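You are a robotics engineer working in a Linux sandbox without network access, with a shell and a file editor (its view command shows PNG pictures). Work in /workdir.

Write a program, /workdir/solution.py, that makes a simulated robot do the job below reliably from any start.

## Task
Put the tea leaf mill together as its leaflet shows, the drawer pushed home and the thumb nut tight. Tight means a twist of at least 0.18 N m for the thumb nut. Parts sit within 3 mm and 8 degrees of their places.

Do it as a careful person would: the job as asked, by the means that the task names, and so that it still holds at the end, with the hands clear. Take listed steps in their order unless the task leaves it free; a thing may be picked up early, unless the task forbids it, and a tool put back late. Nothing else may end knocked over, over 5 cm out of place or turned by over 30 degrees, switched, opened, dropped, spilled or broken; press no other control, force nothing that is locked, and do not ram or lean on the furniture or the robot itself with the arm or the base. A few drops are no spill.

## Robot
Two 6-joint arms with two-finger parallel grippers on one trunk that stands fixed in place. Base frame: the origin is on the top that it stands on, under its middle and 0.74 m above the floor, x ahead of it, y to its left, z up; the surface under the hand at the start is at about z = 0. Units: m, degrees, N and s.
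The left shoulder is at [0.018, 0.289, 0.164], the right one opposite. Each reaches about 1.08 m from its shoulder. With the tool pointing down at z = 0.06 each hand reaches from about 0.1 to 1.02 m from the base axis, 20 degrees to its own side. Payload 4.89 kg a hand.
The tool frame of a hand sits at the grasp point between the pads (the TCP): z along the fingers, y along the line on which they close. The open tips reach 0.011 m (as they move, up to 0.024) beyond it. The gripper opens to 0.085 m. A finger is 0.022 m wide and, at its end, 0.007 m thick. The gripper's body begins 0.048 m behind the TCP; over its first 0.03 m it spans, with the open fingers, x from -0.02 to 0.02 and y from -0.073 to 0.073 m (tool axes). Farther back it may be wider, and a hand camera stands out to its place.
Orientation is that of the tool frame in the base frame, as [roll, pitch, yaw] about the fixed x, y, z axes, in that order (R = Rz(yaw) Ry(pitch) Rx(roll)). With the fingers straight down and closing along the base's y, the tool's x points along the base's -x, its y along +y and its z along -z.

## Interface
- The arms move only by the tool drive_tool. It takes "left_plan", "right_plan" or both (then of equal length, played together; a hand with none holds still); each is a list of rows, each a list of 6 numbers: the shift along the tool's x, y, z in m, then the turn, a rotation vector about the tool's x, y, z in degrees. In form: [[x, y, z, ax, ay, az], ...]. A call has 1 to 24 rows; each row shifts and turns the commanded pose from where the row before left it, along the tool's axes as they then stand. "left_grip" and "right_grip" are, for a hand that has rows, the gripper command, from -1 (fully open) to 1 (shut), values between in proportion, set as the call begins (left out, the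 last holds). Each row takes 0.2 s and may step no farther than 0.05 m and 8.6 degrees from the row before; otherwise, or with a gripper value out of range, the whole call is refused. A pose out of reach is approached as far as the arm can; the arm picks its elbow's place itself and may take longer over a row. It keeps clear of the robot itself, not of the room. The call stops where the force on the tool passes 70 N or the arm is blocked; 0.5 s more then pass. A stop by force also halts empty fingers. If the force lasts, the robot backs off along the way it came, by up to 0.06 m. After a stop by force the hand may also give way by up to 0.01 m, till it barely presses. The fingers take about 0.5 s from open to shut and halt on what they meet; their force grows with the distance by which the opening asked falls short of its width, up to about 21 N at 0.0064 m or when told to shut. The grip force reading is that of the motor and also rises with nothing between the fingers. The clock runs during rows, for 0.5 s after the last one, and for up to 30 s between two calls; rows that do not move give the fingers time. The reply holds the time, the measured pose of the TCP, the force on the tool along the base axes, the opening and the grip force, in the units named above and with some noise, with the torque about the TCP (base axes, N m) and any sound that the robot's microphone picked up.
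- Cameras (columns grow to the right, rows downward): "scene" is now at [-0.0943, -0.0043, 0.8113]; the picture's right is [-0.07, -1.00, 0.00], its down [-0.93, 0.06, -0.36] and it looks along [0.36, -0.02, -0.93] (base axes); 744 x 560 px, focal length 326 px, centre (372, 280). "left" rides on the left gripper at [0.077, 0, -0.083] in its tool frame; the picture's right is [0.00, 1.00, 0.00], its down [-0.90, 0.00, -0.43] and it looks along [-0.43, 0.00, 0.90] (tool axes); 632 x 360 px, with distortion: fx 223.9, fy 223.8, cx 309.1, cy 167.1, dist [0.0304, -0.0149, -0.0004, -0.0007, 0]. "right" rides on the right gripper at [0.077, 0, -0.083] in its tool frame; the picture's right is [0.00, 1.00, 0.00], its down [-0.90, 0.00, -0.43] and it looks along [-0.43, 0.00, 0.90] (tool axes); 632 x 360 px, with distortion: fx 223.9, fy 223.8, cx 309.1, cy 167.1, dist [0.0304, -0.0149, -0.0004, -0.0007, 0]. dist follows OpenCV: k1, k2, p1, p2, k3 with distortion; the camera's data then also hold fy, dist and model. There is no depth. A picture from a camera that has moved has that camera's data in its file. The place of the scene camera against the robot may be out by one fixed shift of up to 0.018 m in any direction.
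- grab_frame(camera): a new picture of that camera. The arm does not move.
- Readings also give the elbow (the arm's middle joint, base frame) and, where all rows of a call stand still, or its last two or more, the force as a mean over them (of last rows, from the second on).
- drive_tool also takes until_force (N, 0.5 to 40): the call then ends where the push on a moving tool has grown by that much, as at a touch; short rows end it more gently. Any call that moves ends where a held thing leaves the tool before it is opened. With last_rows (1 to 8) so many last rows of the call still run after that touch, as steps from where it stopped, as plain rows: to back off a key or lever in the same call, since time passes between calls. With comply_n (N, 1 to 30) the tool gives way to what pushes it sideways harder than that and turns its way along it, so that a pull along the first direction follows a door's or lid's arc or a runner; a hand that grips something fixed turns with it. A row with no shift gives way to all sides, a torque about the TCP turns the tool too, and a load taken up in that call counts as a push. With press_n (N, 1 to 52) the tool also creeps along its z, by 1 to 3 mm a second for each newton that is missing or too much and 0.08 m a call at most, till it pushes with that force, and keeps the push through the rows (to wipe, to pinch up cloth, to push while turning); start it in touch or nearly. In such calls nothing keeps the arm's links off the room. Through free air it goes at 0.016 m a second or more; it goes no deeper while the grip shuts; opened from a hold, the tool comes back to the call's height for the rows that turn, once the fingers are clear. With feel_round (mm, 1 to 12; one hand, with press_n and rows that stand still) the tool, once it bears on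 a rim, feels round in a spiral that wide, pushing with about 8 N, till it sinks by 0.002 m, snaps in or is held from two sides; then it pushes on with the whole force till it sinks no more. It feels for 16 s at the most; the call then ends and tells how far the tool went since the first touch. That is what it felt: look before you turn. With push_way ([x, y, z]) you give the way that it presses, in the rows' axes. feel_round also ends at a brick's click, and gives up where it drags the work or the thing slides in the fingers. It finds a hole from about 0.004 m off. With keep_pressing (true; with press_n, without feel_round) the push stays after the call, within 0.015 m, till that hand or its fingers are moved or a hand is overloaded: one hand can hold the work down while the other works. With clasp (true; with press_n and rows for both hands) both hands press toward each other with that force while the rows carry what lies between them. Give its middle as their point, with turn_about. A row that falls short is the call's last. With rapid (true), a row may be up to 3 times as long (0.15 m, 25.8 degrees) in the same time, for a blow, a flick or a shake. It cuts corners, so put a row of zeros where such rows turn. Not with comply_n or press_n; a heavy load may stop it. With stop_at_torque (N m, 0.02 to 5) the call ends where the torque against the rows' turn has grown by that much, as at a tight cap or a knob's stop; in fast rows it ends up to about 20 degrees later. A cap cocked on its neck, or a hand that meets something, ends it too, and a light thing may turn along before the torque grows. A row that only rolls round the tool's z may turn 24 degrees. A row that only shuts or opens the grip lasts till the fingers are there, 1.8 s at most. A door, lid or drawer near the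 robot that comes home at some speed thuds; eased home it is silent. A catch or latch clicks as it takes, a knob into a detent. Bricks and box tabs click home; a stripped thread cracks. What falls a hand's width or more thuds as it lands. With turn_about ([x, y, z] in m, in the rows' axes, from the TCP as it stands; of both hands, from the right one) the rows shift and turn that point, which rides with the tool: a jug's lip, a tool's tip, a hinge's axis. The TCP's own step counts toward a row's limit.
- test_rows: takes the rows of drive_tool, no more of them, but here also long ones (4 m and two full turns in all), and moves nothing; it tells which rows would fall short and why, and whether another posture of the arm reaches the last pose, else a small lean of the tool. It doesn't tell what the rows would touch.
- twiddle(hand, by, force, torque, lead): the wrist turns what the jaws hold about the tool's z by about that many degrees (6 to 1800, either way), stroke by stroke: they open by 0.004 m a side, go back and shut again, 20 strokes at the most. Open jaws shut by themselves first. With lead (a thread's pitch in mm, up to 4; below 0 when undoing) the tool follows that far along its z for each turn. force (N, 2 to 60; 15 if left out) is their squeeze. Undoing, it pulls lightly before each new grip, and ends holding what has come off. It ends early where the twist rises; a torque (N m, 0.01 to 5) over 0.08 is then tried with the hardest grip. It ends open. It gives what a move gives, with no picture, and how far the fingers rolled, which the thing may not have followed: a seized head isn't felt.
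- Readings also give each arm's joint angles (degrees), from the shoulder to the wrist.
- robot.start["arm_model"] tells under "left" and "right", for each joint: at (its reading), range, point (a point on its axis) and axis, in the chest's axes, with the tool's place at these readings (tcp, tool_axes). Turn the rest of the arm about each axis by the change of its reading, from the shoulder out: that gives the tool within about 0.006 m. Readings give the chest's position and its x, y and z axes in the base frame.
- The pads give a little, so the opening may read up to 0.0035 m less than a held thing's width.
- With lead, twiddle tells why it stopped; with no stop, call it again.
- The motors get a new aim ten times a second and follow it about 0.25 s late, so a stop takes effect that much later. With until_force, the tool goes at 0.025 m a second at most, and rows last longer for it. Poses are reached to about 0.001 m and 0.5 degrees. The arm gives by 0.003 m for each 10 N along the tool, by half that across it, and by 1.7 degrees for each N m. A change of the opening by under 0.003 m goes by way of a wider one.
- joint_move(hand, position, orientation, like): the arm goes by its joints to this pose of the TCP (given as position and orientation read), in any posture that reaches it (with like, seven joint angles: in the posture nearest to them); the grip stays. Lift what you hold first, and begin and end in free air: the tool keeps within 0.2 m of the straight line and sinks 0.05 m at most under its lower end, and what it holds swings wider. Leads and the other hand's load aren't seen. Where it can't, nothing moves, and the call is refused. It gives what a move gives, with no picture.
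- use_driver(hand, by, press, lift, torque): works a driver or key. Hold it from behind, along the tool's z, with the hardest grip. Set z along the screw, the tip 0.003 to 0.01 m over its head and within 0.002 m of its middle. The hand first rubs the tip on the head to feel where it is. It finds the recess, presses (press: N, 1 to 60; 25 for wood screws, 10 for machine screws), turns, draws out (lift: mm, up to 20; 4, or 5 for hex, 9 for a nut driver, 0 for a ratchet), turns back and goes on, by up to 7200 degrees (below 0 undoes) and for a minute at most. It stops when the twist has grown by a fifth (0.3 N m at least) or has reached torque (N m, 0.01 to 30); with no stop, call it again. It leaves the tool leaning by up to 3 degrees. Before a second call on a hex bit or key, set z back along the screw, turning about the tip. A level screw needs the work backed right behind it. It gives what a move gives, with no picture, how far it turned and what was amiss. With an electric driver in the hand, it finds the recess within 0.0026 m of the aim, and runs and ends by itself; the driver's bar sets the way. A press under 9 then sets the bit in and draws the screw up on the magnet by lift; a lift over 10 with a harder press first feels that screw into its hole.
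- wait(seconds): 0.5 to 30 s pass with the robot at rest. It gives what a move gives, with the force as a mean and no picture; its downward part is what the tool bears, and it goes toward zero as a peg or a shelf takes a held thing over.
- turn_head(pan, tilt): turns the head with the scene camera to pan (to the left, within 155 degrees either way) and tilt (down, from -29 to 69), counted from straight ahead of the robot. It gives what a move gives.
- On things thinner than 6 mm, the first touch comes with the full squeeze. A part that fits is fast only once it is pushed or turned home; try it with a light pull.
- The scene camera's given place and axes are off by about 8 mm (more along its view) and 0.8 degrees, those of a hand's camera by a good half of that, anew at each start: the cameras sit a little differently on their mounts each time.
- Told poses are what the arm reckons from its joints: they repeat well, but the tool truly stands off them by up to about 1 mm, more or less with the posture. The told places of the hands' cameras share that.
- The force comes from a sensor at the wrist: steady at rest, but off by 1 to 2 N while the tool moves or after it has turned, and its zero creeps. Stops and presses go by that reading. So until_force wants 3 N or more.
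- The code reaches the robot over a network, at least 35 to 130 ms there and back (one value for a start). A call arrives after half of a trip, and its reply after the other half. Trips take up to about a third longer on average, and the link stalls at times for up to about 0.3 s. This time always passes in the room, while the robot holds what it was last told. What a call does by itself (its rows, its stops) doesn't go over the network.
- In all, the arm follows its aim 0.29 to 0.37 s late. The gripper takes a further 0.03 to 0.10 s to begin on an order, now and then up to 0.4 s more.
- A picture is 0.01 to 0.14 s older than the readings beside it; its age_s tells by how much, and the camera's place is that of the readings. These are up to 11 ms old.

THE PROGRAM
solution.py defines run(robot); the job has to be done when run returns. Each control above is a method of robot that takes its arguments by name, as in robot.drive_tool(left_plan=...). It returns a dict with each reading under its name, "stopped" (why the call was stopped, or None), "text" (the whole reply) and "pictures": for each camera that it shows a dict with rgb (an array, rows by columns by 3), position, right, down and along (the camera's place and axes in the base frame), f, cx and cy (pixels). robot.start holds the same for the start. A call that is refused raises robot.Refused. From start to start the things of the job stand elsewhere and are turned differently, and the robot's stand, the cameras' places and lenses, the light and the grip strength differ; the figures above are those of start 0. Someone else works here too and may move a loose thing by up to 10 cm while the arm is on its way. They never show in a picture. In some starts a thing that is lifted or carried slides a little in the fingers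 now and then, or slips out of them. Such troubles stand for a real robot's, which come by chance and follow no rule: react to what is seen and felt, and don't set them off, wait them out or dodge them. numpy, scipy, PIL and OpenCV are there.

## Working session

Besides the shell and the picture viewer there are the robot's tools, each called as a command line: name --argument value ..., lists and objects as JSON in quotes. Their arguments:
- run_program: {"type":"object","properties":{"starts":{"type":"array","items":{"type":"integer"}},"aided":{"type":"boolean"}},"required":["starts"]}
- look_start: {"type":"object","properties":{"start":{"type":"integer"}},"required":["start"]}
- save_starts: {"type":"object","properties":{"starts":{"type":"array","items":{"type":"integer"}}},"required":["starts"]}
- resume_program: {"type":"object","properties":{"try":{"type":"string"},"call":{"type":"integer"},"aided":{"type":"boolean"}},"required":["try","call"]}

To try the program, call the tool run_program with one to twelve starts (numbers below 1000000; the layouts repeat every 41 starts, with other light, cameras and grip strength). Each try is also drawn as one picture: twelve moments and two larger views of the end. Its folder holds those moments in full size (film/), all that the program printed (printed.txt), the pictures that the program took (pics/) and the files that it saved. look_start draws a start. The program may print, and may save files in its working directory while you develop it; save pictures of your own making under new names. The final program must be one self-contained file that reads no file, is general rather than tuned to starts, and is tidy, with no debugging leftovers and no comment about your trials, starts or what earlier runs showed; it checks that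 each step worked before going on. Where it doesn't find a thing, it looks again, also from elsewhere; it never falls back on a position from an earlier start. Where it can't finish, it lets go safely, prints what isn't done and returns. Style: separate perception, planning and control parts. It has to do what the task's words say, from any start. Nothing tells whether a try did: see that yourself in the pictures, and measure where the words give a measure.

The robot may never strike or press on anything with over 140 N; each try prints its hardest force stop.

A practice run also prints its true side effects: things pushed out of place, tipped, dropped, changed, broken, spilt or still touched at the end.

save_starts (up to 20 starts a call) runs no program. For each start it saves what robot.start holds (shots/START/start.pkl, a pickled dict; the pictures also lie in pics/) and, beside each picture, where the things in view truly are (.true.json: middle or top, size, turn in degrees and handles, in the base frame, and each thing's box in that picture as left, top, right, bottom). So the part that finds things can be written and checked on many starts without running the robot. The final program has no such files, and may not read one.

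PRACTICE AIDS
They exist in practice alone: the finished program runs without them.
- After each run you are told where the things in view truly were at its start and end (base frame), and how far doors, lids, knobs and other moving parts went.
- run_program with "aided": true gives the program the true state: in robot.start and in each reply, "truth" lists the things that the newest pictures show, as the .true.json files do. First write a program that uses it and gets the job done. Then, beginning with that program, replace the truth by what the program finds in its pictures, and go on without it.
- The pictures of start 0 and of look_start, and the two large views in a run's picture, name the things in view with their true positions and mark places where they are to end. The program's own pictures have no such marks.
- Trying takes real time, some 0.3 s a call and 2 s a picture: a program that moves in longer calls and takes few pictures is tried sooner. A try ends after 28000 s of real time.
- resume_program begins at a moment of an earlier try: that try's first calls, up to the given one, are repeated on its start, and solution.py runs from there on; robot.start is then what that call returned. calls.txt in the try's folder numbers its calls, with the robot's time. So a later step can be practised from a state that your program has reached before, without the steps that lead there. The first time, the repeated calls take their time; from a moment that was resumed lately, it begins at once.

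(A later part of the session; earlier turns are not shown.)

```bash
cd /workdir; cat src/c_perception.py | tail -n +301
```

```text
    for _ in range(4):
        grid = np.arange(-reach, reach + 1) * step
        points = middle + np.array(list(itertools.product(grid, grid, [0.0])))
        scores = np.array([score(points, yaw) for yaw in yaws])
        row, column = np.unravel_index(scores.argmax(), scores.shape)
        yaw, middle = yaws[row], points[column]
        step, turn, reach = step / 2.2, turn / 2.2, 2
        yaws = np.unique(yaw + turn * np.arange(-2, 3))
    return Frame.upright(*middle, yaw)


def best_turn(bodies, lead=0):
    """Of one thing in several turns, the one that fits best in edges and colours; the first of them has this lead."""
    return max(bodies, key=lambda body: body.merit + 2 * bodies[0].points * body.colour + lead * (body is bodies[0]))


class Search:
    """Looks in one view for things on the table, first by their colours and then by their edges."""

    GOOD = 0.25  # the least quality of a find

    def __init__(self, view, table, known=()):
        self.view, self.table, self.known = view, table, known
        self.unexplained = view.open.copy()
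        for body in known:
            self.unexplained &= ~self.silhouette(body, 1)

    def silhouette(self, body, grown):
        mask = np.zeros(self.unexplained.shape, np.uint8)
        for piece in body.shape.pieces:
            self.view.cover(mask, body.place(piece))
        return cv2.dilate(mask, np.ones((2 * grown + 1,) * 2, np.uint8)) > 0

    def within(self, points):
        return ((points[..., :2] > self.table[0] + 0.015) & (points[..., :2] < self.table[1] - 0.015)).all(axis=-1)

    def on_table(self, body):
        """Whether a body is within the table's bounds, where nothing else stands, and the table shows round it."""
        middle = body.place(body.shape.vertices.mean(axis=0))
        free = all(box_distance(other.place.local(middle), *other.shape.bounds) > 0.008 for other in self.known)
        band = self.silhouette(body, 8) & ~self.silhouette(body, 2) & self.unexplained
        return self.within(middle) and free and np.sum(self.view.colours[1][band] < 0.05) > 0.4 * band.sum()

    def cover_sum(self, shape, turn, points, images):
        """For the turned shape at each of the points: the images (by material) summed over it, and its apparent area."""
        samples, areas, materials = shape.samples
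        spots = points[:, None] + turn(samples)
        sight = self.view.frame.p - spots
        weights = np.maximum(np.sum(areas @ turn.R.T * sight, axis=2), 0) / np.linalg.norm(sight, axis=2) ** 3
        pixels = self.view.project(spots)
        values = np.zeros(weights.shape)
        for material in np.unique(materials):
            values[:, materials == material] = self.view.lookup(images[material], pixels[:, materials == material])
        return np.sum(values * self.view.lookup(self.unexplained, pixels) * weights, axis=1), weights.sum(axis=1)

    def colour(self, shape, place):
        """The mean evidence for a shape at a place, and the share of it that can be seen."""
        turn, point = Frame(R=place.R), place.p[None]
        (total,), (area,) = self.cover_sum(shape, turn, point, self.view.evidence)
        (seen,), _ = self.cover_sum(shape, turn, point, dict.fromkeys(MATERIALS, self.unexplained))
        return total / max(seen, 1e-9), seen / area

    def seeds(self, thing, near, count=3):
        """Where the thing's colours gather most."""
        view, ground = self.view, self.view.on_level(thing.middle[2])
        allowed = self.within(ground)
        if near is not None:
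            allowed &= np.linalg.norm((ground - near.p)[..., :2], axis=2) < 0.13 + thing.radius
        like = np.max([view.evidence[material] for material in np.unique(thing.shape.materials)], axis=0)
        like = cv2.resize(np.maximum(like, 0) * self.unexplained, allowed.shape[::-1], interpolation=cv2.INTER_AREA)
        heat = cv2.GaussianBlur(like * allowed, (0, 0), 0.12 * thing.radius * view.focal[0] / view.frame.p[2]) * allowed
        for _ in range(count):
            if heat.max() < 0.05:
                return
            seed = ground[np.unravel_index(heat.argmax(), heat.shape)] * (1, 1, 0)
            heat *= np.linalg.norm((ground - seed)[..., :2], axis=2) > 2 * thing.radius
            yield seed

    def refine(self, shape, place, reach):
        """The body that the edges show within reach of this place."""
        radius = np.linalg.norm(shape.vertices[:, :2], axis=1).max()
        place = vote(self.view, Body(shape, place), self.known, reach * np.diag([1, 1, 0, 0, 0, 1 / radius])[[0, 1, 5]])
        along_view = 0.7 if self.view.calibrated else 6
        (body,), _ = fit_edges([self.view], [Body(shape, place, (10, 10, 0.3, 0, 0, 5))], self.known, 0.002,
                               view_slack=(0.5, 0.5, along_view, 0.1, 0.1, 0.1))
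        body.colour, body.share = self.colour(shape, body.place)
        return body

    def turns(self, thing, shape, place, yaw=None):
        """The bodies near this place in all the turns that look much the same; only the nearest to a yaw, if given."""
        pivot = Frame(shape.pieces[0].mean(axis=0) * (1, 1, 0))
        turns = [pivot * Frame.upright(0, 0, 0, turn) * pivot.inverse() for turn in np.arange(0, 360, 360 / thing.likeness)]
        if yaw is not None:
            turns = [min(turns, key=lambda turn: abs(wrap((place * turn).yaw - yaw)))]
        body = self.refine(shape, place * turns[0], 0.009 if self.view.calibrated else 0.016)
        return [body, *(self.refine(shape, body.place * turn, 0.009) for turn in turns[1:])]

    def candidates(self, thing, shape, near=None, yaw=None):
        """For each spot where the thing may be, anywhere or within a shove of the place near: its turns there."""
        centre = Frame(-thing.middle * (1, 1, 0))
        yaws = np.arange(0, 1 if thing.round else 360 / thing.likeness if thing is thing.part else 360, 15.0)
        for seed in self.seeds(thing, near):
            place = best_place(
                lambda points, turn: self.cover_sum(shape, Frame.upright(0, 0, 0, turn) * centre, points, self.view.evidence)[0],
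                seed, thing.radius / 4, 4, yaws) * centre
            if np.prod(self.colour(shape, place)) > 0.12:
                yield self.turns(thing, shape, self.refine(shape, place, 0.005 + thing.radius / 10).place, yaw)

    def find(self, thing, shape, near=None, yaw=None):
        """The best body for the thing; None where it is not seen."""
        found = map(best_turn, self.candidates(thing, shape, near, yaw))
        return max((body for body in found if body.quality > self.GOOD and self.on_table(body)),
                   key=lambda body: body.quality, default=None)


def find_leaflet(views):
    """It stands beyond the parts and faces the robot. Returns its place, or None."""
    searches = [Search(view, None) for view in views]
    place = best_place(lambda points, yaw: sum(
        search.cover_sum(LEAFLET_FACE, Frame.upright(0, 0, 0, yaw), points, search.view.evidence)[0] for search in searches),
        np.array([0.5, 0, 0]), 0.035, 9, np.arange(-30.0, 31, 10))
    (body,), _ = fit_edges(views, [Body(LEAFLET_FACE, place, (15, 15, 0, 0, 0, 3))], reach=0.015,
                           view_slack=(4, 4, 5, 0.5, 0.5, 0.5))
    colours, shares = np.transpose([search.colour(LEAFLET_FACE, body.place) for search in searches])
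    return body.place if colours @ shares > 0.4 * max(shares.sum(), 0.5) else None


SEARCH_ORDER = (MILL, DRAWER, HOPPER, LID, RING, CRANK, CONE, NUT)  # the large and plain ones first


def bodies_of(world, but=()):
    return [Body(world.shape(thing), place) for thing, place in world.places.items() if thing.part not in but]


def take_in(world, view, held=()):
    """Brings the world up to date with a view, in which the held bodies hide some of it. Returns the parts it shows."""
    shown = {}
    for part in filter(world.loose, SEARCH_ORDER):
        search = Search(view, world.table, [*bodies_of(world, but=[part]), *held])
        form = world.form(part) or part
        shape, believed = world.shape(form), world.places.get(form)
        yaw = world.last_seen[MILL].yaw if part is MILL and MILL in world.last_seen else None
        colour, share = (0, 0) if believed is None else search.colour(shape, believed)
        body = None
        if share > 0.2:
            body = best_turn(search.turns(form, shape, believed, None if form is DRAWER else believed.yaw), 10)
        if body is None or body.quality < 0.4 and not body.plain:
            bar, least_merit = (body.quality + 0.05, body.merit) if body else (0.5 if believed else 0, -np.inf)
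            for other_form in part.forms if part in world.tumbled else [form]:
                other = search.find(other_form, world.shape(other_form), believed, yaw)
                if other and other.quality > bar and other.merit > least_merit:
                    form, body, bar = other_form, other, other.quality
        if body and (body.quality > 0.15 or body.plain):
            shown[part] = body
            blur = view.blur(body.place(form.middle))
            if form not in world.places or blur < 0.004 or np.linalg.norm(body.place.p - believed.p) > 1.5 * blur:
                world.put(form, Frame.upright(*body.place.p[:2], 0, body.place.yaw))
        elif colour < -0.3 and share > 0.4:
            world.forget(part)
            if form is not part:
                world.tumbled.add(part)
    return shown


def attitude(world, part, views):
    """The form and the place of a tumbled part that agree best with these close views; None if none does."""
    others, near = bodies_of(world, but=[part]), world.last_seen[part]
    guesses = [(form, body.place) for view, form in itertools.product(views, part.forms)
               for body in next(Search(view, world.table, others).candidates(form, form.shape, near), ())]
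    flat, leaning = ((5, 5, 0.5, 0, 0, 5), 0.004, 0.6), ((6, 6, 6, 12, 12, 12), 0.008, 0.5)
    for slack, reach, least in (flat, leaning):
        fits = [(form, fit_edges(views, [Body(form.shape, place, slack)], others, reach,
                                 view_slack=(0.4, 0.4, 0.4, 0.07, 0.07, 0.07))[0][0]) for form, place in guesses]
        fits = [(form, body) for form, body in fits if body.support > least and body.place.lean < 25]
        if fits:
            form, body = max(fits, key=lambda fit: fit[1].points * (3 * fit[1].support - 1))  # edges found count double
            return form, Frame.upright(*body.place(form.middle)[:2], 0, body.place.yaw) * Frame(form.middle * (-1, -1, 0))
    return None


def calibrate(world, views):
    """How the camera of these views of the mill truly sits against its told place; None if they do not agree."""
    places = [take_in(world, view).get(MILL) for view in views]
    if not all(places):
        return None
    middle = Frame(np.mean([body.place.p for body in places], axis=0) * (1, 1, 0), world.places[MILL].R)
    (mill,), mount = fit_edges(views, [Body(world.shape(MILL), middle, (10, 10, 0, 0, 0, 3))], bodies_of(world, but=[MILL]),
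                               0.014, mount_slack=(6, 6, 6, 1, 1, 1))
    world.put(MILL, mill.place)
    for reach in (0.005, 0.003):
        things = set()
        for view in views:
            view.aim(mount)
            things.update(take_in(world, view))
        bodies = [Body(world.shape(thing), world.places[thing], (5, 5, 0, 0, 0, 3)) for thing in things & {*world.places}]
        _, change = fit_edges(views, bodies, bodies_of(world, but=things), reach,
                              mount_slack=(4, 4, 4, 0.8, 0.8, 0.8), view_slack=(0.4, 0.4, 0.4, 0.07, 0.07, 0.07))
        mount = mount * change
    for view in views:
        view.aim(mount)
    places = [take_in(world, view).get(MILL) for view in views]
    agree = all(places) and np.ptp([body.place.p for body in places], axis=0).max() < 0.005
    return mount if agree else None


def slot_signs(view, mill):
    """For each quarter turn of the mill: how well the view shows its front, and how unlike its sides the middle is."""
    hue, saturation, brightness = view.colours
    images = saturation * np.cos(np.radians(hue)), saturation * np.sin(np.radians(hue)), brightness
    signs = np.zeros((4, 2))
    for quarter in range(4):
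        place = mill * Frame.upright(0, 0, 0, 90 * quarter)
        sight = view.frame.p - place((0, -0.054, 0.04))
        pixels = view.project(place([[[(x, y, z) for x in xs for z in np.linspace(*zs, 5)]
                                      for xs in (np.linspace(-0.02, 0.02, 6), (-0.046, -0.042, -0.038, 0.038, 0.042, 0.046))]
                                     for y, zs in ((-0.0527, (0.02, 0.04)), (-0.0553, (0.058, 0.067)))]))
        facing = -unit(sight) @ place.R[:, 1]
        if facing > 0.2 and view.lookup(view.open, pixels).all():
            means = np.stack([view.lookup(image, pixels).mean(axis=2) for image in images], axis=-1)
            signs[quarter] = facing / np.linalg.norm(sight), np.linalg.norm(means[:, 0] - means[:, 1], axis=1).sum()
    return signs


def front_of(signs):
    """The quarter turn that brings the mill's frame round to its slot, from the signs of some views; None if unclear."""
    signs = np.array([np.zeros((4, 2)), *signs])
    weights, contrasts = signs[signs[..., 0].argmax(axis=0), np.arange(4)].T
    contrasts = np.where(weights > 0.6, contrasts, 0.3)
    *_, second, best = np.argsort(contrasts)
    return best if contrasts[best] > contrasts[second] + 0.12 else None


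def follow_load(view, load, others):
    """The body of a held part, which may have slid down and swung between the pads; the load is brought up to date.

    Only the change since the first view counts, so the errors of the camera and of the shape drop out.
    """
    def fit(shape, place, slack, reach=0.003):
        return fit_edges([view], [Body(shape, place, slack)], others, reach)[0][0]

    def drop(body):
        return -pads.local(body.place.p)[Z]

    if not load.looked:
        slack = (3, 3, 3, 2, 2, 0 if load.form.round else 1)
        load.looked = view.hand.inverse() * fit(load.form.shape, view.hand * load.in_tool, slack, 0.004).place
    pads = view.hand * load.pads
    shape = load.form.shape.at(load.pads.inverse() * load.slip * load.looked)
    still = fit(shape, pads, (0,) * 6)
    if still.support < 0.65:
        moved = max((fit(shape, pads * Frame.twist((0, 0, -slide, 0, np.radians(swing), 0)), (0.3, 0, 4, 0, 4, 0))
                     for slide, swing in itertools.product((0.001, 0.003, 0.005, 0.009), (0, 4, -4))),
                    key=lambda body: body.support - 15 * abs(drop(body)))
        if drop(moved) > 0.0013 and moved.support > max(still.support + 0.12, 0.58):
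            load.slip = view.hand.inverse() * moved.place * load.pads.inverse() * load.slip
        elif still.support < 0.42 and load.part is DRAWER:  # held by one end, it may swing far
            load.askew = True
    return Body(load.form.shape, view.hand * load.slip * load.looked, support=still.support)


def drawer_shows(view, mill, drawer):
    """Whether the drawer's front is yellower than the wood beside it, which the empty slot is not."""
    def hue(place, xs, y, zs):
        points = [(side * x, y, z) for side in (-1, 1) for x in np.linspace(*xs, 4) for z in np.linspace(*zs, 5)]
        return np.median(view.lookup(view.colours[0], view.project(place(points))))

    return hue(drawer, (0.014, 0.023), -0.0405, (0.006, 0.022)) > hue(mill, (0.038, 0.046), -0.0527, (0.02, 0.036)) + 5


def seat_check(view, world, part):
    """How far a fitted part stands out of its seat, the way that it went in; infinite if the mill looks as if without it."""
    def fit(body, *others):
        return fit_edges([view], [body], others, 0.004)[0][0]

    rest = mill_shape(tuple(other for other in world.fitted if other is not part))
    bare = fit(Body(rest, world.places[MILL], (2, 2, 0, 0, 0, 1)))
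    seat = bare.place * Frame(part.seat)
    if part is DRAWER:
        out, farthest, slack = -AXES[Y], 0.065, (0.3, 5, 0.3, 0, 0, 0)
    else:
        out, farthest, slack = UP, SPINDLE_TIP - part.seat[2], (0.3, 0.3, 4, 1, 1, 0 if part.round else 5)
    body = max((fit(Body(part.shape, seat * Frame(out * distance), slack), bare)
                for distance in np.arange(0, farthest + 0.003, 0.006)), key=lambda body: body.support)
    gain = body.merit + fit(Body(rest, bare.place), body).merit - fit(Body(rest, bare.place)).merit
    there = gain > 0.25 * body.points > 4 and (part is not DRAWER or drawer_shows(view, bare.place, body.place))
    return seat.local(body.place.p) @ out if there else np.inf
```

```bash
cd /workdir; cat dev/ed.py dev/lg.py dev/resume.py dev/x_log.py dev/build.py; python3 dev/lg.py 042_start65 0 520 170 drawer | tail -90
```

```text
def sub(p,pairs):
    s=open(p).read()
    for a,b in pairs:
        assert s.count(a)==1,(p,a,s.count(a))
        s=s.replace(a,b)
    open(p,'w').write(s)
def cut(p,a,b,new):
    s=open(p).read(); i=s.index(a); j=s.index(b,i) if b else len(s); open(p,'w').write(s[:i]+new+s[j:])
import sys,re
# lg.py run from_t to_t [width]: compact log
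f,a,b=sys.argv[1],float(sys.argv[2]),float(sys.argv[3]); w=int(sys.argv[4]) if len(sys.argv)>4 else 200; t=0
keep=sys.argv[5].split(',') if len(sys.argv)>5 else None
for l in open('runs/%s/log.txt'%f):
    m=re.match(r'  #\d+ t([\d.]+)',l)
    if m: t=float(m.group(1))
    if a<=t<=b:
        l=re.sub(r' M \[[^]]*\]','',l.rstrip()).replace('drive_tool ','').replace('right_','').replace('left_','').replace(', ',' ').replace(' ; missing []','').replace("'","").replace('the commanded pose is now the measured one','')
        if keep and 'shown:' in l: l='     shown: '+' | '.join(x for x in l[12:].split(' | ') if x.split()[0:1] and x.split()[0] in keep)+(' ;'+l.split(';')[-1] if 'missing' in l else '')
        l=re.sub(r'seen-vs-used \[[^]]*\] ','',l); l=re.sub(r'stopped in row (\d+) \(\w+ hand\): ',r'STOP\1 ',l).replace('the force on the tool changed by as much as was asked','force').replace('until_force','uf')
        if 'picture' in l: print(l.split()[2],end=' '); continue
        print(l.strip()[:w])
"""resume.py RUN CALL extra.py...: builds solution.py so that it goes on from that call with the state that the job had then."""
import sys,pickle,base64,re,os,subprocess
run,call=sys.argv[1],int(sys.argv[2]); root='/workdir/runs/'+run; start=int(run.split('start')[1].split('_')[0])
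S=None
if os.path.exists(root+'/states.pkl'):
    with open(root+'/states.pkl','rb') as f:
        head=pickle.load(f)
        while True:
            try: n,s=pickle.load(f)
            except EOFError: break
            if n<=call: S=s
    S={**head,**S}
else:
    d0=pickle.load(open('/workdir/shots/%d/start.pkl'%start,'rb'))
    S=dict(arm_model=d0['arm_model'],chest=d0['chest position'],cameras={},mounts=dict(left=None,right=None),front_known=True)
    for l in open(root+'/log.txt'):
        m=re.search(r"LEAFLET.* wall ([\d.]+)",l)
        if m: S['wall']=float(m.group(1))
        m=re.match(r'  #(\d+) picture (v\d+)',l)
        if m:
            d=pickle.load(open(f'{root}/{m.group(2)}.pkl','rb')); S['cameras'][d['side']]=d['camera']
            if int(m.group(1))>call+1: 
                if d['mount'] and not S['mounts'][d['side']] and d['side']=='right': S['mounts']['right']=d['mount']
                continue
            S['mounts'][d['side']]=d['mount']; S.update(places=d['places'],last_seen={**S.get('last_seen',{}),**d['places']},fitted=d['fitted'],table=d['table'],known=d['known'])
            S['loads']={d['side']:dict(part=d['load'][0],width=d['load'][2],taken=d['load'][1])} if d['load'] else {}
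subprocess.run([sys.executable,'dev/build.py','dev/x_log.py',*sys.argv[3:]])
open('/workdir/solution.py','a').write('\nimport base64 as _b64\n_S["resume"]=_pk.loads(_b64.b64decode(%r)); _S["calls0"]=%d\n'%(base64.b64encode(pickle.dumps(S)),call))
# ---- development logging ----
import pickle as _pk, time as _tm, traceback as _tb, builtins as _bi, os as _os
_BY={p.name:p for p in STEPS}; _BY['leaflet']=LEAFLET; _BY['leaf mill base']=MILL
_LOG=open('log.txt','w'); _S=dict(T={},n=0,job=None,t0=_tm.time())
def _log(*a): _bi.print(*a,file=_LOG,flush=True)
def print(*a): _bi.print('[%.0f]'%_S['job'].link.readings['t'],*[str(x)[:150] for x in a]); _log('PRINT',*a); 'short' in str(a) and _log('     TEXT',_S.get('text'),[_S['job'].link.readings[s+'_joint angles'] for s in SIDES])
def _true(th):
    c=np.array(th['centre']); n=th['name']; F=Frame.upright(c[0],c[1],th['foot_top_z'][0],th['yaw'])
    if n=='leaflet': return Frame.upright(c[0],c[1],0,th['yaw']+90)*Frame((-0.0965,0,0))
    return F*Frame({'powder drawer':(0,0.0105,0),'mill crank':(-0.0365,0,0)}.get(n,(0,0,0)))
def _tw(F): return np.r_[F.p*1000,Rotation.from_matrix(F.R).as_rotvec(degrees=True)].round(1).tolist()
def _plain(F): return (F.p,F.R)
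_STATES=open('states.pkl','wb')
def _key(t): return t.name if t is t.part else (t.name,t.axis,t.angle)
def _thing(k): return _BY[k] if isinstance(k,str) else tipped(_BY[k[0]],*k[1:])
def _nm(t): return t.name.split()[-1]+('' if t is t.part else '(%s%d)'%('XYZ'[t.axis],t.angle))
def _state(job):
    w=job.world; P=lambda d:{_key(t):_plain(p) for t,p in d.items()}
    return dict(places=P(w.places),last_seen=P(w.last_seen),fitted=[t.name for t in w.fitted],table=w.table,wall=w.wall,front_known=w.front_known,known=dict(_S['T']),
        mounts={s:m and _plain(m) for s,m in job.eyes.mounts.items()},tumbled=[t.name for t in w.tumbled],nut_tight=w.nut_tight,
        loads={s:dict(part=_key(l.form),width=l.hold.width,point=l.hold.point,axis=getattr(l.hold,'axis',None),taken=_plain(l.taken),looked=l.looked and _plain(l.looked),slip=_plain(l.slip),for_fitting=l.for_fitting) for s,l in w.loads.items()})
def _restore(job,R):
    w=job.world; w.table,w.wall,w.front_known=R['table'],R['wall'],R['front_known']; w.fitted=tuple(_BY[n] for n in R['fitted'])
    w.places.update({_thing(n):Frame(*p) for n,p in R['places'].items()}); w.last_seen.update({_BY[n]:Frame(*p) for n,p in R['last_seen'].items()})
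    w.tumbled={_BY[n] for n in R.get('tumbled',())}; w.nut_tight=R.get('nut_tight',False)
    for s in SIDES: job.eyes.cameras[s]=Frame(*R['cameras'][s]); job.eyes.mounts[s]=R['mounts'][s] and Frame(*R['mounts'][s])
    for s,l in R['loads'].items():
        t=_thing(l['part']); pt=l.get('point') or t.part.holds[0].point
        w.loads[s]=Load(t,Hold(pt,l['width'],()) if l.get('axis') is None else Pinch(l['axis'],pt,l['width']),Frame(*l['taken']),for_fitting=l.get('for_fitting',True),looked=l.get('looked') and Frame(*l['looked']),slip=Frame(*l['slip']) if 'slip' in l else Frame())
class _Robot:
    def __init__(s,r):
        s._r=r; s.start=r.start; s.Refused=r.Refused; s.calls=_S.get('calls0',0); R=_S.get('resume')
        if R:
            s.start={**r.start,'arm_model':R['arm_model'],'chest position':R['chest'],'pictures':dict.fromkeys(SIDES,dict(position=(0,0,0),right=(1,0,0),down=(0,1,0),along=(0,0,1)))}
            _S['T']={**R['known'],**_S['T']}
    def __getattr__(s,name):
        def f(**k):
            if name=='test_rows':
                r=s._r.test_rows(**k); s.calls+=1; _S['text']=r['text']; return r
            job=_S['job']; _pk.dump((s.calls,_state(job)),_STATES); _STATES.flush()
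            r=getattr(s._r,name)(**k); s.calls+=1
            if 'right_position' in r and name!='test_rows': _S['text']=' | '.join(l for l in r['text'].split('\n') if not l.startswith(('left_','right_','chest','head','t:','truth')))[:700]
            for th in r.get('truth') or []: _S['T'][th['name']]=th
            if name=='grab_frame':
                _S['n']+=1; w=job.world; side=k['camera']; m=job.eyes.mounts[side]; ld=w.loads.get(side)
                _pk.dump(dict(side=side,pic=dict(r['pictures'][side]),last={a:b for a,b in job.link.readings.items() if a not in('pictures','truth')},truth=r.get('truth'),known=dict(_S['T']),mount=m and _plain(m),camera=_plain(job.eyes.cameras[side]),
                    tumbled=[t.name for t in w.tumbled],last_seen={t.name:_plain(p) for t,p in w.last_seen.items()},places={_key(t):_plain(p) for t,p in w.places.items()},fitted=[t.name for t in w.fitted],table=w.table,
                    load=ld and (_key(ld.form),_plain(ld.in_tool),ld.hold.width,ld.taken and _plain(ld.taken),ld.looked and _plain(ld.looked)),step=_S.get('step')),open('v%03d.pkl'%_S['n'],'wb'))
                _log('  #%d picture v%03d %s'%(s.calls,_S['n'],side))
            elif 'right_position' in r:
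                side=k.get('hand') or ('left' if 'left_plan' in k else 'right'); job.link.readings=r; a=job.hands.arms[side]
                _log('  #%d t%.1f %s %s %d rows %s'%(s.calls,r['t'],name,side[0],len(k.get(side+'_plan',())),{x:(y if not isinstance(y,float) else round(y,2)) for x,y in k.items() if not x.endswith('plan') and x not in('push_way','hand')} or ''),
                     (a.state*[1e3,1e3,1e3,1,1]).round(1).tolist(),'F',r[side+'_force'],'M',r[side+'_moment'],'o',r[side+'_opening'],(r['stopped'] or '')[:200],
                     {x:y for x,y in r.items() if not x.startswith(('left','right','chest','head')) and x not in('t','text','stopped','truth','pictures')} or '')
                if name=='twiddle' or 'feel_round' in k: _log('     TEXT',' | '.join(l for l in r['text'].split('\n') if not l.startswith(('left','right','chest','head')))[:600])
            return r
        return f
def _trace(cls,name):
    f=getattr(cls,name)
    def g(self,*a,**k):
        t=_tm.process_time(); _S['step']=name
        _log('>>',name,*[x.name if isinstance(x,Thing) else _nm(x.form) if isinstance(x,Load) else '%s %s score %.3f'%(x.side,(x.way[-1]*[1e3,1e3,1e3,1,1]).round(0).tolist(),x.score) if isinstance(x,Choice) else x if isinstance(x,str) else '' for x in a])
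        return f(self,*a,**k)
    setattr(cls,name,g)
for _c,_ns in ((Job,'take park turn_mill put_on tighten slide_in push_home check take_again'),(Eyes,'survey seek calibrate find_front inspect seating')):
    for _n in _ns.split():
        if hasattr(_c,_n): _trace(_c,_n)
_take_in=take_in
def take_in(world,view,*a,**k):
    shown=_take_in(world,view,*a,**k); out=[]
    if _S.get('quiet'): return shown
    for t,b in shown.items():
        th=_S['T'].get(t.name); e=''
        f=world.form(t) or t
        if th and (th['tilt']>3 or f is not t): e=' e%s TRUE tilt %d yaw %d z%.0f'%(((b.place(f.middle)-th['centre'])*1000).round(1).tolist(),th['tilt'],th['yaw'],1000*th['centre'][2])+' y%.0f'%b.place.yaw
        elif th: e=' e%s'%((b.place.p-_true(th).p)[:2]*1000).round(1).tolist()+('' if t.round else ' y%.1f'%wrap(b.place.yaw-th['yaw']))+(' TILT%d'%th['tilt'] if th['tilt']>3 else '')
        else: e=' @%s'%(b.place.p[:2]*1000).round(0).tolist()+('' if t.round else ' y%.0f'%b.place.yaw)
        out.append('%s c%.2f s%.2f v%.1f%s'%(_nm(f),b.colour,b.support,b.share,e))
    _log('     shown:',' | '.join(out),'; missing',[t.name.split()[-1] for t in SEARCH_ORDER if world.loose(t) and not world.form(t)]); return shown
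_follow=follow_load
def follow_load(view,load,*a):
    first=load.looked is None; b=_follow(view,load,*a); th=_S['T'].get(load.part.name); P=view.hand*load.in_tool
    _log('     load:','FIRST' if first else '','s%.2f'%b.support,'slip',np.array(_tw(load.pads.inverse()*load.slip*load.pads))[[0,2,4]].tolist(),th and 'true-used %s tilt %s/%.0f'%(((np.array(th['centre'])-P(load.form.middle))*1000).round(1).tolist(),th['tilt'],P.lean)); return b
_seat=seat_check
def seat_check(view,world,part):
    r=_seat(view,world,part); th=_S['T'].get(part.name); m=_S['T'].get(MILL.name)
    _log('     seat:',part.name,'out %.1f'%(1000*r),th and m and 'true %s tilt %s'%(_tw((_true(m)*Frame(part.seat)).inverse()*_true(th)),th['tilt'])); return r
_att=attitude
def attitude(world,part,views):
    r=_att(world,part,views); th=_S['T'].get(part.name)
    _log('     ATTITUDE',r and (_nm(r[0]),_tw(r[1])),th and 'true %s tilt %s yaw %s'%(th['centre'],th['tilt'],th['yaw'])); return r
_front=front_of
def front_of(signs):
    r=_front(signs); _log('     front',r,[' '.join('%d:%.1f/%.2f'%(k,*x) for k,x in enumerate(s) if x[0]) for s in signs]); return r
_cal=calibrate
def calibrate(world,views):
    _S['quiet']=True; r=_cal(world,views); _S['quiet']=False; _log('     MOUNT',r and _tw(r))
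    for v in views: take_in(world,v)
    return r
_leaf=find_leaflet
def find_leaflet(views):
    r=_leaf(views); th=_S['T'].get('leaflet'); _log('     LEAFLET',r and _tw(r),r and th and _tw(_true(th).inverse()*r),'wall',_S['job'].world.wall,_S['job'].world.table.round(3).tolist()); return r
_init=Job.__init__
def _job_init(self,robot):
    _S['job']=self; _init(self,robot)
    if 'resume' in _S: _restore(self,_S['resume'])
    _pk.dump(dict(arm_model=robot.start['arm_model'],chest=robot.start['chest position'],cameras={s:_plain(c) for s,c in self.eyes.cameras.items()}),_STATES)
Job.__init__=_job_init
_run=run
def run(robot):
    for th in robot.start.get('truth') or []: _S['T'][th['name']]=th
    r=_Robot(robot)
    try: _run(r)
    except Exception: _bi.print(_tb.format_exc()[-1500:]); _log(_tb.format_exc())
    print('end; calls %d pictures %d real %.0f s cpu %.0f s'%(r.calls,_S['n'],_tm.time()-_S['t0'],_tm.process_time()))
Job.SETBACKS=8
import sys,glob
parts=sorted(glob.glob('/workdir/src/[a-z]_*.py'))
src=''.join(open(p).read() for p in parts)
open('/workdir/dev/sol.py','w').write(src)
if len(sys.argv)>1:
    extra=''.join('\n\n'+open(a).read() for a in sys.argv[1:] if a!='final')
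    open('/workdir/solution.py','w').write(src+extra)
v036 shown:  ; missing [drawer]
>> seek powder drawer
#165 t312.8 r 7 rows  [258.6 -167.4 256.7 -0.1 1.0] F [-1.3 -2.7 1.2] o 0.0725
v037 shown: drawer c0.69 s0.61 v0.5 e[13.8 -27.2 -0.0] TRUE tilt 180 yaw 72 z17 y-18
>> inspect powder drawer
#168 t318.5 r 12 rows  [116.5 -101.0 225.4 80.0 14.1] F [0.7 -0.2 0.2] o 0.0725
v038 shown:
#170 t326.5 r 22 rows {uf: 5.0} [116.4 -100.1 123.1 80.0 14.0] F [0.6 0.3 0.1] o 0.0725
v039 shown:
#173 t329.1 r 6 rows  [116.4 -99.9 225.2 80.0 14.0] F [-0.1 0.3 -0.9] o 0.0725
#175 t332.4 r 12 rows  [152.5 -98.6 225.1 160.1 26.1] F [1.8 2.5 -0.2] o 0.0725
v040 shown:
#177 t338.2 r 23 rows {uf: 5.0} [152.1 -97.9 118.0 160.1 26.0] F [-0.4 0.8 0.3] o 0.0725
v041 shown:
#180 t340.9 r 6 rows  [151.9 -98.4 224.7 160.1 26.1] F [-0.2 0.3 0.3] o 0.0725
#182 t346.1 r 22 rows  [105.6 -86.6 225.6 -0.1 13.9] F [-3.5 -4.6 1.0] o 0.0725
v042 shown:
#184 t351.9 r 22 rows {uf: 5.0} [105.5 -85.6 123.8 -0.2 14.1] F [-1.0 -0.4 0.1] o 0.0725
v043 shown:
#187 t354.3 r 6 rows  [104.2 -86.2 224.8 -0.1 13.9] F [-0.5 0.1 -0.3] o 0.0725
ATTITUDE (drawer(X-180) [114.8 -62.7 0.0 0.0 0.0 72.3]) true [0.105 -0.059 0.017] tilt 180 yaw 72.0
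>> take right [149.0 -74.0 26.0 72.0 0.0] score 0.007 drawer(X-180)
#189 t365.9 r 11 rows  [149.3 -73.6 225.1 72.4 -0.2] F [1.6 2.7 -0.2] o 0.0725
#190 t367.2 r 2 rows {grip: 0.25} [149.2 -73.7 225.1 72.3 -0.2] F [1.2 2.5 -0.6] o 0.0324
v044 shown:
#192 t373.3 r 24 rows {uf: 5.0} [150.0 -73.3 105.3 72.3 0.1] F [0.5 0.3 0.3] o 0.0324
#193 t375.3 r 7 rows {uf: 5.0} [149.2 -74.6 75.1 72.3 0.2] F [-0.2 0.2 -0.3] o 0.0324
v045 shown:
#195 t377.9 r 11 rows {uf: 5.0} [149.5 -73.8 57.5 72.3 0.2] F [0.0 -0.2 1.0] o 0.0324 STOP6 force; the commanded pose now lies on the rows line as far along as the tool g
#196 t379.8 r 6 rows {uf: 12} [149.1 -74.5 79.8 72.3 0.3] F [0.4 0.3 0.0] o 0.0324
PRINT Setback: the fingers met something over the powder drawer
#197 t385.2 r 24 rows {uf: 12} [148.3 -74.2 195.2 72.3 0.2] F [-0.1 -0.3 -0.3] o 0.0324
#198 t387.3 r 7 rows {uf: 12} [149.1 -74.7 223.8 72.3 0.3] F [-0.4 0.0 -0.1] o 0.0324
>> inspect powder drawer
#200 t389.6 r 7 rows  [117.0 -92.8 225.8 107.9 25.8] F [1.1 1.0 0.3] o 0.0324
v046 shown:
#202 t395.9 r 23 rows {uf: 5.0} [116.5 -94.4 117.5 107.5 26.0] F [-0.2 -0.6 0.3] o 0.0324
v047 shown:
#205 t398.5 r 6 rows  [117.4 -94.7 225.4 107.9 26.2] F [0.0 0.2 -0.3] o 0.0324
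#207 t401.5 r 11 rows  [141.0 -54.5 224.3 187.9 25.7] F [0.8 0.7 -0.1] o 0.0324
v048 shown:
#209 t407.1 r 23 rows {uf: 5.0} [140.6 -54.6 117.9 187.8 26.0] F [0.0 -0.2 -0.6] o 0.0324
v049 shown:
#212 t409.5 r 6 rows  [141.2 -55.7 224.7 187.3 26.1] F [-0.1 0.5 -0.6] o 0.0324
#214 t414.5 r 21 rows  [74.0 -76.3 224.7 28.1 25.9] F [-3.2 -3.3 0.6] o 0.0324
v050 shown:
#216 t420.6 r 23 rows {uf: 5.0} [74.1 -75.6 118.0 27.7 25.6] F [0.3 0.4 -0.2] o 0.0324
v051 shown:
#219 t423.2 r 6 rows  [73.7 -76.7 224.8 27.4 26.1] F [0.0 -0.2 -0.7] o 0.0324
ATTITUDE (drawer(X-180) [114.7 -62.4 0.0 0.0 0.0 72.5]) true [0.105 -0.059 0.017] tilt 180 yaw 72.0
>> take right [149.0 -73.0 26.0 72.0 0.0] score 0.015 drawer(X-180)
#221 t435.2 r 8 rows  [148.8 -73.5 225.1 72.7 0.1] F [1.2 1.7 -0.7] o 0.0324
#222 t436.3 r 2 rows {grip: 0.25} [148.7 -73.6 225.1 72.6 0.1] F [1.1 1.9 -1.0] o 0.0324
v052 shown:
#224 t442.1 r 24 rows {uf: 5.0} [149.2 -72.9 105.0 72.1 0.1] F [0.2 -0.1 0.5] o 0.0324
#225 t444.2 r 7 rows {uf: 5.0} [148.8 -73.6 76.5 72.6 0.1] F [-0.2 -0.7 0.0] o 0.0324
v053 shown:
#227 t446.9 r 12 rows {uf: 5.0} [148.8 -73.7 57.5 72.6 0.1] F [-0.1 0.4 0.5] o 0.0324 STOP6 force; the commanded pose now lies on the rows line as far along as the tool g
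#228 t448.7 r 6 rows {uf: 12} [148.5 -73.8 80.2 72.6 0.1] F [0.3 -0.3 -0.4] o 0.0324
PRINT Setback: the fingers met something over the powder drawer
#229 t454.2 r 24 rows {uf: 12} [148.3 -74.3 200.0 72.6 0.1] F [0.3 0.2 -0.4] o 0.0324
#230 t456.1 r 6 rows {uf: 12} [148.6 -73.2 224.9 72.6 0.1] F [-0.7 0.5 0.7] o 0.0324
>> inspect powder drawer
#232 t458.0 r 5 rows  [63.9 -126.0 224.5 57.8 26.1] F [-0.1 -0.9 1.2] o 0.0324
v054 shown:
#234 t462.0 r 14 rows {uf: 5.0} [63.9 -126.4 159.6 57.8 26.0] F [-1.0 0.2 0.5] o 0.0324
v055 shown:
#237 t464.3 r 4 rows  [63.2 -125.3 224.8 57.8 26.0] F [-0.2 -0.5 -0.3] o 0.0324
#239 t467.6 r 12 rows  [132.0 -83.3 225.4 137.7 25.9] F [1.7 2.2 -0.5] o 0.0324
v056 shown:
#241 t473.5 r 23 rows {uf: 5.0} [131.7 -83.3 117.6 138.1 25.9] F [0.4 0.2 0.2] o 0.0324
v057 shown:
#244 t476.3 r 6 rows  [132.0 -84.1 224.4 137.5 26.0] F [0.4 0.2 -0.5] o 0.0324
#246 t480.8 r 17 rows  [122.8 -71.1 264.0 14.4 1.7] F [-3.2 -3.4 0.4] o 0.0324
#248 t483.7 r 11 rows  [98.9 -47.1 225.6 -62.1 13.8] F [-5.1 -6.3 1.4] o 0.0324
v058 shown:
#250 t489.3 r 22 rows {uf: 5.0} [98.7 -46.7 123.2 -62.5 14.1] F [-0.2 -0.6 0.1] o 0.0324
v059 shown:
#253 t491.9 r 6 rows  [98.8 -46.5 224.3 -62.0 14.1] F [-0.6 -0.5 -0.7] o 0.0324
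ATTITUDE (drawer(X-180) [114.8 -62.5 0.0 0.0 0.0 72.6]) true [0.105 -0.059 0.017] tilt 180 yaw 72.0
>> take right [149.0 -73.0 26.0 73.0 0.0] score 0.014 drawer(X-180)
#255 t504.4 r 18 rows  [149.4 -73.7 224.9 72.5 0.3] F [3.7 4.9 -1.6] o 0.0324
#256 t505.5 r 2 rows {grip: 0.25} [149.4 -73.6 224.9 72.5 0.3] F [3.4 5.2 -1.4] o 0.0324
v060 shown:
#258 t511.3 r 24 rows {uf: 5.0} [149.3 -74.1 104.5 72.5 -0.3] F [-0.3 0.2 0.3] o 0.0324
#259 t513.6 r 8 rows {uf: 5.0} [148.7 -73.0 76.5 72.0 0.1] F [0.1 0.2 0.1] o 0.0324
v061 shown:
#261 t516.0 r 12 rows {uf: 5.0} [148.9 -73.0 57.4 72.5 0.2] F [0.2 0.0 1.0] o 0.0324 STOP6 force; the commanded pose now lies on the rows line as far along as the tool go
#262 t517.8 r 6 rows {uf: 12} [148.5 -73.4 80.1 72.5 0.2] F [-0.3 0.7 -0.8] o 0.0324
PRINT Setback: the fingers met something over the powder drawer
```

```bash
cd /workdir; python3 dev/lg.py 042_start65 60 312 210 drawer,base | tail -110; head -20 dev/mock.py
```

```text
front None []
#55 t89.7 l 10 rows  [680.1 285.1 450.6 0.0 -0.1] F [-0.3 0.0 0.0] o 0.085
#57 t93.0 r 13 rows  [392.4 180.1 238.4 -106.2 29.2] F [-0.9 -0.7 -0.2] o 0.0308
v011 shown: base c0.60 s0.84 v1.0 e[0.6 -0.6] y-0.4 | drawer c0.80 s0.84 v1.0 e[0.4 -0.2] y0.2
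front 0 [0:2.0/1.26]
front 0 [0:2.0/1.26]
front 0 [0:2.0/1.26]
>> take right [177.0 122.0 31.0 32.0 -32.0] score 0.008 drawer
#60 t98.7 r 17 rows  [293.9 168.8 235.3 1.8 -28.7] F [3.7 4.2 -0.9] o 0.0308
#62 t100.5 r 5 rows  [207.8 142.0 224.9 32.2 -31.7] F [3.5 4.9 -1.6] o 0.0308
#63 t101.9 r 2 rows {grip: -0.88} [207.9 142.1 224.9 32.1 -31.5] F [3.7 5.3 -1.7] o 0.08
v012 shown: drawer c0.66 s0.86 v1.0 e[0.5 -0.6] y-0.6
#65 t107.8 r 24 rows {uf: 5.0} [207.1 141.9 104.3 31.7 -32.3] F [-0.3 0.2 0.5] o 0.08
#66 t110.2 r 9 rows {uf: 5.0} [198.3 135.3 73.4 31.6 -31.8] F [0.6 -1.3 0.0] o 0.08
v013 shown: drawer c0.64 s0.90 v1.0 e[0.7 -0.6] y-0.4
#68 t113.8 r 11 rows {uf: 5.0} [176.6 121.9 31.0 31.7 -32.3] F [-0.5 0.9 -0.5] o 0.08
#69 t115.8 r 3 rows {grip: 1.0} [176.9 122.1 31.3 31.7 -32.4] F [-0.9 0.2 2.7] o 0.0566
v014 load: FIRST s0.88 slip [0.0 0.0 0.0] true-used [-0.9 0.4 0.0] tilt 0/0
shown:
#72 t119.4 r 12 rows  [207.0 141.8 224.6 32.0 -31.7] F [-0.1 0.7 -1.3] o 0.0566
>> park right drawer
#74 t122.6 r 11 rows  [224.8 -103.8 226.4 -13.5 -31.8] F [-1.2 -0.8 -0.6] o 0.0566
v015 load:  s0.79 slip [0.0 0.0 0.0] true-used [-0.5 0.0 -0.1] tilt 1/0
shown:
#76 t128.6 r 24 rows {uf: 4} [224.5 -103.2 108.0 -13.5 -31.7] F [-0.7 0.6 0.3] o 0.0566
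#77 t132.8 r 17 rows {uf: 4} [225.2 -103.6 31.2 -13.4 -32.4] F [0.5 -0.8 0.2] o 0.0566 STOP17 force; the commanded pose now lies on the rows line as far along as the tool got {STOP17 "force; the commanded pose 
#78 t134.1 r 2 rows {grip: -0.69} [225.2 -103.6 31.2 -13.4 -32.4] F [0.3 -0.7 -0.8] o 0.0722
#80 t136.6 r 9 rows  [224.5 -103.9 225.0 -13.2 -31.7] F [0.0 -0.7 -0.7] o 0.0722
v016 shown: drawer c0.70 s0.86 v1.0 e[-0.6 -1.0] y-0.5
>> take right [211.0 -100.0 31.0 167.0 -32.0] score 0.013 drawer
#83 t143.0 r 24 rows  [174.3 -91.9 225.0 166.1 -32.0] F [3.6 2.9 -2.0] o 0.0722
#84 t144.3 r 2 rows {grip: -0.88} [174.3 -91.8 225.0 166.1 -32.0] F [3.3 2.8 -2.1] o 0.08
v017 shown: base c0.70 s0.93 v1.0 e[1.3 0.4] y0.1 | drawer c0.72 s0.91 v1.0 e[-0.6 -0.5] y-0.7
#86 t150.4 r 24 rows {uf: 5.0} [173.6 -91.5 108.1 166.1 -32.1] F [-0.7 -0.5 0.3] o 0.08
#87 t153.1 r 10 rows {uf: 5.0} [185.0 -94.0 72.9 166.6 -32.0] F [0.2 0.6 -1.0] o 0.08
v018 shown: base c0.70 s0.84 v0.6 e[0.4 0.9] y-0.4 | drawer c0.63 s0.92 v1.0 e[-1.0 0.1] y-0.1
#89 t156.6 r 11 rows {uf: 5.0} [210.2 -99.5 30.5 166.6 -31.7] F [0.0 -0.7 0.6] o 0.08
#90 t158.8 r 3 rows {grip: 1.0} [210.0 -99.4 30.9 166.6 -32.1] F [0.0 -0.9 4.0] o 0.0566
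v019 load: FIRST s0.83 slip [0.0 0.0 0.0] true-used [0.6 -0.1 -0.0] tilt 0/0
shown: base c0.72 s0.94 v0.4 e[0.6 0.2] y0.1
#93 t161.9 r 12 rows  [174.5 -91.8 123.7 167.1 -31.7] F [0.0 -0.5 0.4] o 0.0 STOP8 the held thing left the tool;  {STOP8 the held thing left the tool; }
PRINT Setback: STOP8 the held thing left the tool;
#94 t163.3 r 2 rows {grip: -0.69} [174.5 -91.8 123.6 167.1 -31.7] F [0.1 -0.6 0.3] o 0.0718
#95 t168.4 r 22 rows {uf: 12} [173.8 -91.4 224.6 167.1 -31.8] F [0.2 0.5 -0.4] o 0.0718
>> seek powder drawer
#97 t173.2 r 20 rows  [134.3 -111.0 257.2 24.9 0.7] F [-1.5 -1.9 1.4] o 0.0718
v020 shown: base c0.63 s0.86 v0.6 e[1.3 -0.4] y0.0 | drawer c0.83 s0.87 v1.0 e[-0.5 -0.3] y0.4
>> inspect powder drawer
#100 t180.2 r 10 rows  [207.5 -133.9 224.4 90.6 25.9] F [0.2 0.0 1.3] o 0.0718
v021 shown: base c0.63 s0.84 v0.9 e[1.2 1.7] y-0.2 | drawer c0.97 s0.92 v1.0 e[-0.0 -0.8] y0.0
#102 t186.3 r 23 rows {uf: 5.0} [207.6 -133.2 117.3 90.6 25.9] F [0.0 0.2 -0.9] o 0.0718
v022 shown: base c0.62 s0.92 v0.4 e[2.1 1.3] y-1.3 | drawer c0.95 s0.92 v1.0 e[0.2 -0.2] y-0.0
#105 t188.8 r 6 rows  [206.6 -134.6 225.0 90.3 26.3] F [0.4 0.1 -0.8] o 0.0718
#107 t192.1 r 12 rows  [242.4 -104.7 225.4 170.2 26.1] F [1.8 1.7 -1.2] o 0.0718
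v023 shown: drawer c0.96 s0.84 v1.0 e[0.5 -0.1] y0.0
#109 t198.1 r 23 rows {uf: 5.0} [241.4 -104.5 117.7 170.7 26.2] F [-0.5 -0.6 0.8] o 0.0718
v024 shown: drawer c0.94 s0.88 v1.0 e[0.5 0.7] y0.2
#112 t201.6 r 6 rows  [241.6 -105.2 224.7 170.4 25.9] F [0.7 -0.3 -0.4] o 0.0718
#114 t206.8 r 21 rows  [171.6 -103.8 225.3 10.5 26.1] F [-4.2 -5.1 1.2] o 0.0718
v025 shown: base c0.63 s0.87 v0.8 e[0.9 -0.6] y-0.1 | drawer c0.72 s0.89 v1.0 e[-0.8 -0.5] y0.2
#116 t212.5 r 23 rows {uf: 5.0} [170.6 -105.9 117.0 10.6 26.1] F [-0.8 -0.5 -0.7] o 0.0718
v026 shown: drawer c0.66 s0.89 v1.0 e[-0.6 -0.6] y0.3
#119 t215.0 r 6 rows  [171.9 -105.3 224.8 10.1 25.8] F [-0.6 0.1 -0.6] o 0.0718
ATTITUDE (drawer [217.3 -100.2 0.0 -0.0 -0.0 -101.9]) true [0.207 -0.098 0.017] tilt 0 yaw -102.0
>> take right [188.0 -94.0 31.0 168.0 -32.0] score 0.004 drawer
#121 t229.2 r 23 rows  [152.1 -86.7 225.1 168.2 -32.0] F [1.7 3.8 -0.7] o 0.0718
#122 t230.5 r 2 rows {grip: -0.88} [152.2 -86.8 225.1 168.2 -32.0] F [1.7 3.8 -1.2] o 0.0803
v027 shown: base c0.70 s0.90 v1.0 e[1.8 -0.1] y-0.1 | drawer c0.76 s0.85 v1.0 e[-0.1 -0.3] y0.1
#124 t236.7 r 24 rows {uf: 5.0} [151.3 -86.8 108.6 168.2 -31.9] F [0.2 0.0 -0.3] o 0.0803
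#125 t239.3 r 10 rows {uf: 5.0} [162.3 -88.7 73.5 168.2 -32.5] F [0.2 0.0 1.0] o 0.0803
v028 shown: base c0.68 s0.75 v0.5 e[1.2 0.1] y-0.4 | drawer c0.62 s0.92 v1.0 e[-0.8 0.5] y0.1
#127 t243.2 r 11 rows {uf: 5.0} [186.5 -93.8 29.8 168.1 -32.0] F [0.1 -0.2 -0.6] o 0.0803
#128 t244.8 r 3 rows {grip: 1.0} [187.2 -94.0 30.3 168.1 -31.8] F [0.0 0.2 -0.8] o 0.0566
v029 load: FIRST s0.87 slip [0.0 0.0 0.0] true-used [1.6 0.1 0.1] tilt 0/0
shown: base c0.73 s0.88 v0.3 e[1.0 0.2] y-0.4
#131 t248.5 r 12 rows  [151.6 -88.1 225.0 168.3 -32.0] F [0.2 -0.1 -1.4] o 0.0566
>> slide_in right [384.0 145.0 44.0 74.0 -32.0] score 0.014 drawer
#133 t251.3 r 10 rows  [294.0 66.9 266.1 111.5 0.3] F [0.0 0.4 -0.6] o 0.0566
#135 t253.7 r 8 rows  [395.4 185.4 225.2 74.0 -32.2] F [-1.0 -0.9 -0.8] o 0.0566
v030 load:  s0.69 slip [0.0 0.0 0.0] true-used [-1.0 -1.4 -1.0] tilt 2/0
shown: base c0.50 s0.92 v0.4 e[0.8 -1.1] y-0.4
#137 t259.8 r 24 rows {uf: 5.0} [396.1 184.0 110.6 73.6 -32.2] F [0.0 -0.2 0.6] o 0.0566
#138 t262.9 r 14 rows {uf: 5.0} [395.7 184.3 58.8 73.6 -31.9] F [0.2 0.7 -1.1] o 0.0254 STOP13 force; the commanded pose now lies on the rows line as far along as the tool got {STOP13 "force; the commanded pose
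PRINT Setback: the powder drawer met something on its way to the mill
#139 t268.4 r 24 rows {uf: 12} [395.1 183.8 175.1 73.5 -32.0] F [0.1 -0.8 -0.6] o 0.0039
#140 t271.2 r 11 rows {uf: 12} [395.3 183.7 224.9 73.5 -32.0] F [0.2 0.2 -1.0] o 0.0039
>> seek leaf mill base
#142 t274.9 r 14 rows  [298.7 81.2 312.8 -24.9 0.9] F [-2.4 -3.1 1.1] o 0.0039
v031 load:  s0.28 slip [0.0 0.0 0.0] true-used [27.7 14.9 -22.0] tilt 33/33
shown:  ; missing [base]
#145 t280.6 r 16 rows  [363.7 -10.2 312.4 94.7 1.2] F [0.8 0.8 0.0] o 0.0039
v032 load:  s0.30 slip [0.0 0.0 0.0] true-used [-26.4 18.4 -21.5] tilt 34/33
shown:  ; missing [base]
#148 t285.3 r 10 rows  [423.6 102.1 248.0 35.3 -26.9] F [-0.6 -0.5 0.4] o 0.0039
v033 load:  s0.32 slip [0.0 0.0 0.0] true-used [-8.6 24.5 -29.0] tilt 6/5
shown:  ; missing [base]
#151 t289.4 r 10 rows  [265.9 16.5 317.7 -25.1 -3.8] F [-2.2 -2.9 0.8] o 0.0039
v034 load:  s0.14 slip [0.0 0.0 0.0] true-used [26.1 14.9 -23.7] tilt 29/28
shown:  ; missing [base]
#154 t294.6 r 15 rows  [311.0 -314.5 316.1 -106.8 -4.0] F [-4.7 -5.2 1.6] o 0.0039
v035 load:  s0.09 slip [0.0 0.0 0.0] true-used [18.9 -24.2 -24.1] tilt 29/28
shown:  ; missing [base]
#157 t299.0 l 12 rows  [394.6 566.1 450.7 44.9 -0.2] F [-0.8 -0.4 -0.2] o 0.085
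#159 t301.1 r 24 rows  [303.8 -167.0 316.8 -68.9 -3.5] F [-3.8 -4.3 1.4] o 0.0 STOP8 the held thing left the tool;  {heard: thud STOP8 the held thing left the tool; }
PRINT Setback: STOP8 the held thing left the tool;
#160 t302.6 r 2 rows {grip: -0.69} [303.3 -167.9 316.9 -69.0 -3.5] F [-3.8 -3.9 1.6] o 0.0725
>> seek leaf mill base
#162 t305.4 r 10 rows  [313.1 54.9 255.7 -0.0 1.1] F [-1.7 -3.0 0.8] o 0.0725
v036 shown: base c0.62 s0.93 v1.0 e[0.6 -1.2] y-0.4 ; missing [drawer]
>> seek powder drawer
"""Kinematic mock: runs Job with perfect perception, to test the planning. mock.py seed[f] starts (f: a part falls over)"""
import sol
from truth import *
import sys,time,traceback
class Refused(Exception): pass
def nm(t): return t.name.split()[-1]+('' if t is t.part else '(%s%d)'%('XYZ'[t.axis],t.angle))
class Robot:
    Refused=Refused
    def __init__(s,n,seed):
        d=load(f'/workdir/shots/{n}/start.pkl'); s.r=d; s.start=s.r; s.T=true_world(shot_things(n)).places; s.wall=EDGES[n]+0.02; s.t=0; s.calls=0
        s.rng=np.random.default_rng(seed*100+n); s.seed=seed; s.held=None; s.ev=[]; s.F={t:t for t in (*SEARCH_ORDER,LEAFLET)}; s.cpu=0; s.last=time.process_time()
        for t in SEARCH_ORDER:
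            if t not in s.T: s.T[t]=Frame.upright(0.4,-0.4); s.ev.append('made-up '+t.name)
    def shove(s,t,form=None):
        for _ in range(200):
            P=s.T[t]; Q=Frame.upright(*(P.p+heading(s.rng.uniform(0,360))*(s.rng.uniform(0,.08) if form else s.rng.uniform(.05,.1)))[:2],0,P.yaw+s.rng.uniform(-15,15)*(12 if form else 1)); pts=Q(np.vstack([(form or s.F[t]).shape.vertices,(form or s.F[t]).shape.samples[0]]))
            if min(thing_distance(s.F[o],p.local(pts)).min() for o,p in s.T.items() if o is not t)>0.01 and pts[:,0].min()>0.06 and pts[:,1].max()<s.wall-.06 and min(np.linalg.norm((pts-(0.018,y,0))[:,:2],axis=1).min() for y in(-.289,.289))>.1:
                s.T[t]=Q; s.F[t]=form or s.F[t]; s.ev.append(('FALL ' if form else 'shove ')+nm(s.F[t])); return
    def frame(s,h): return Frame(s.r[h+'_position'],Rotation.from_euler('xyz',s.r[h+'_orientation'],degrees=True).as_matrix())
    def drive_tool(s,**k):
```

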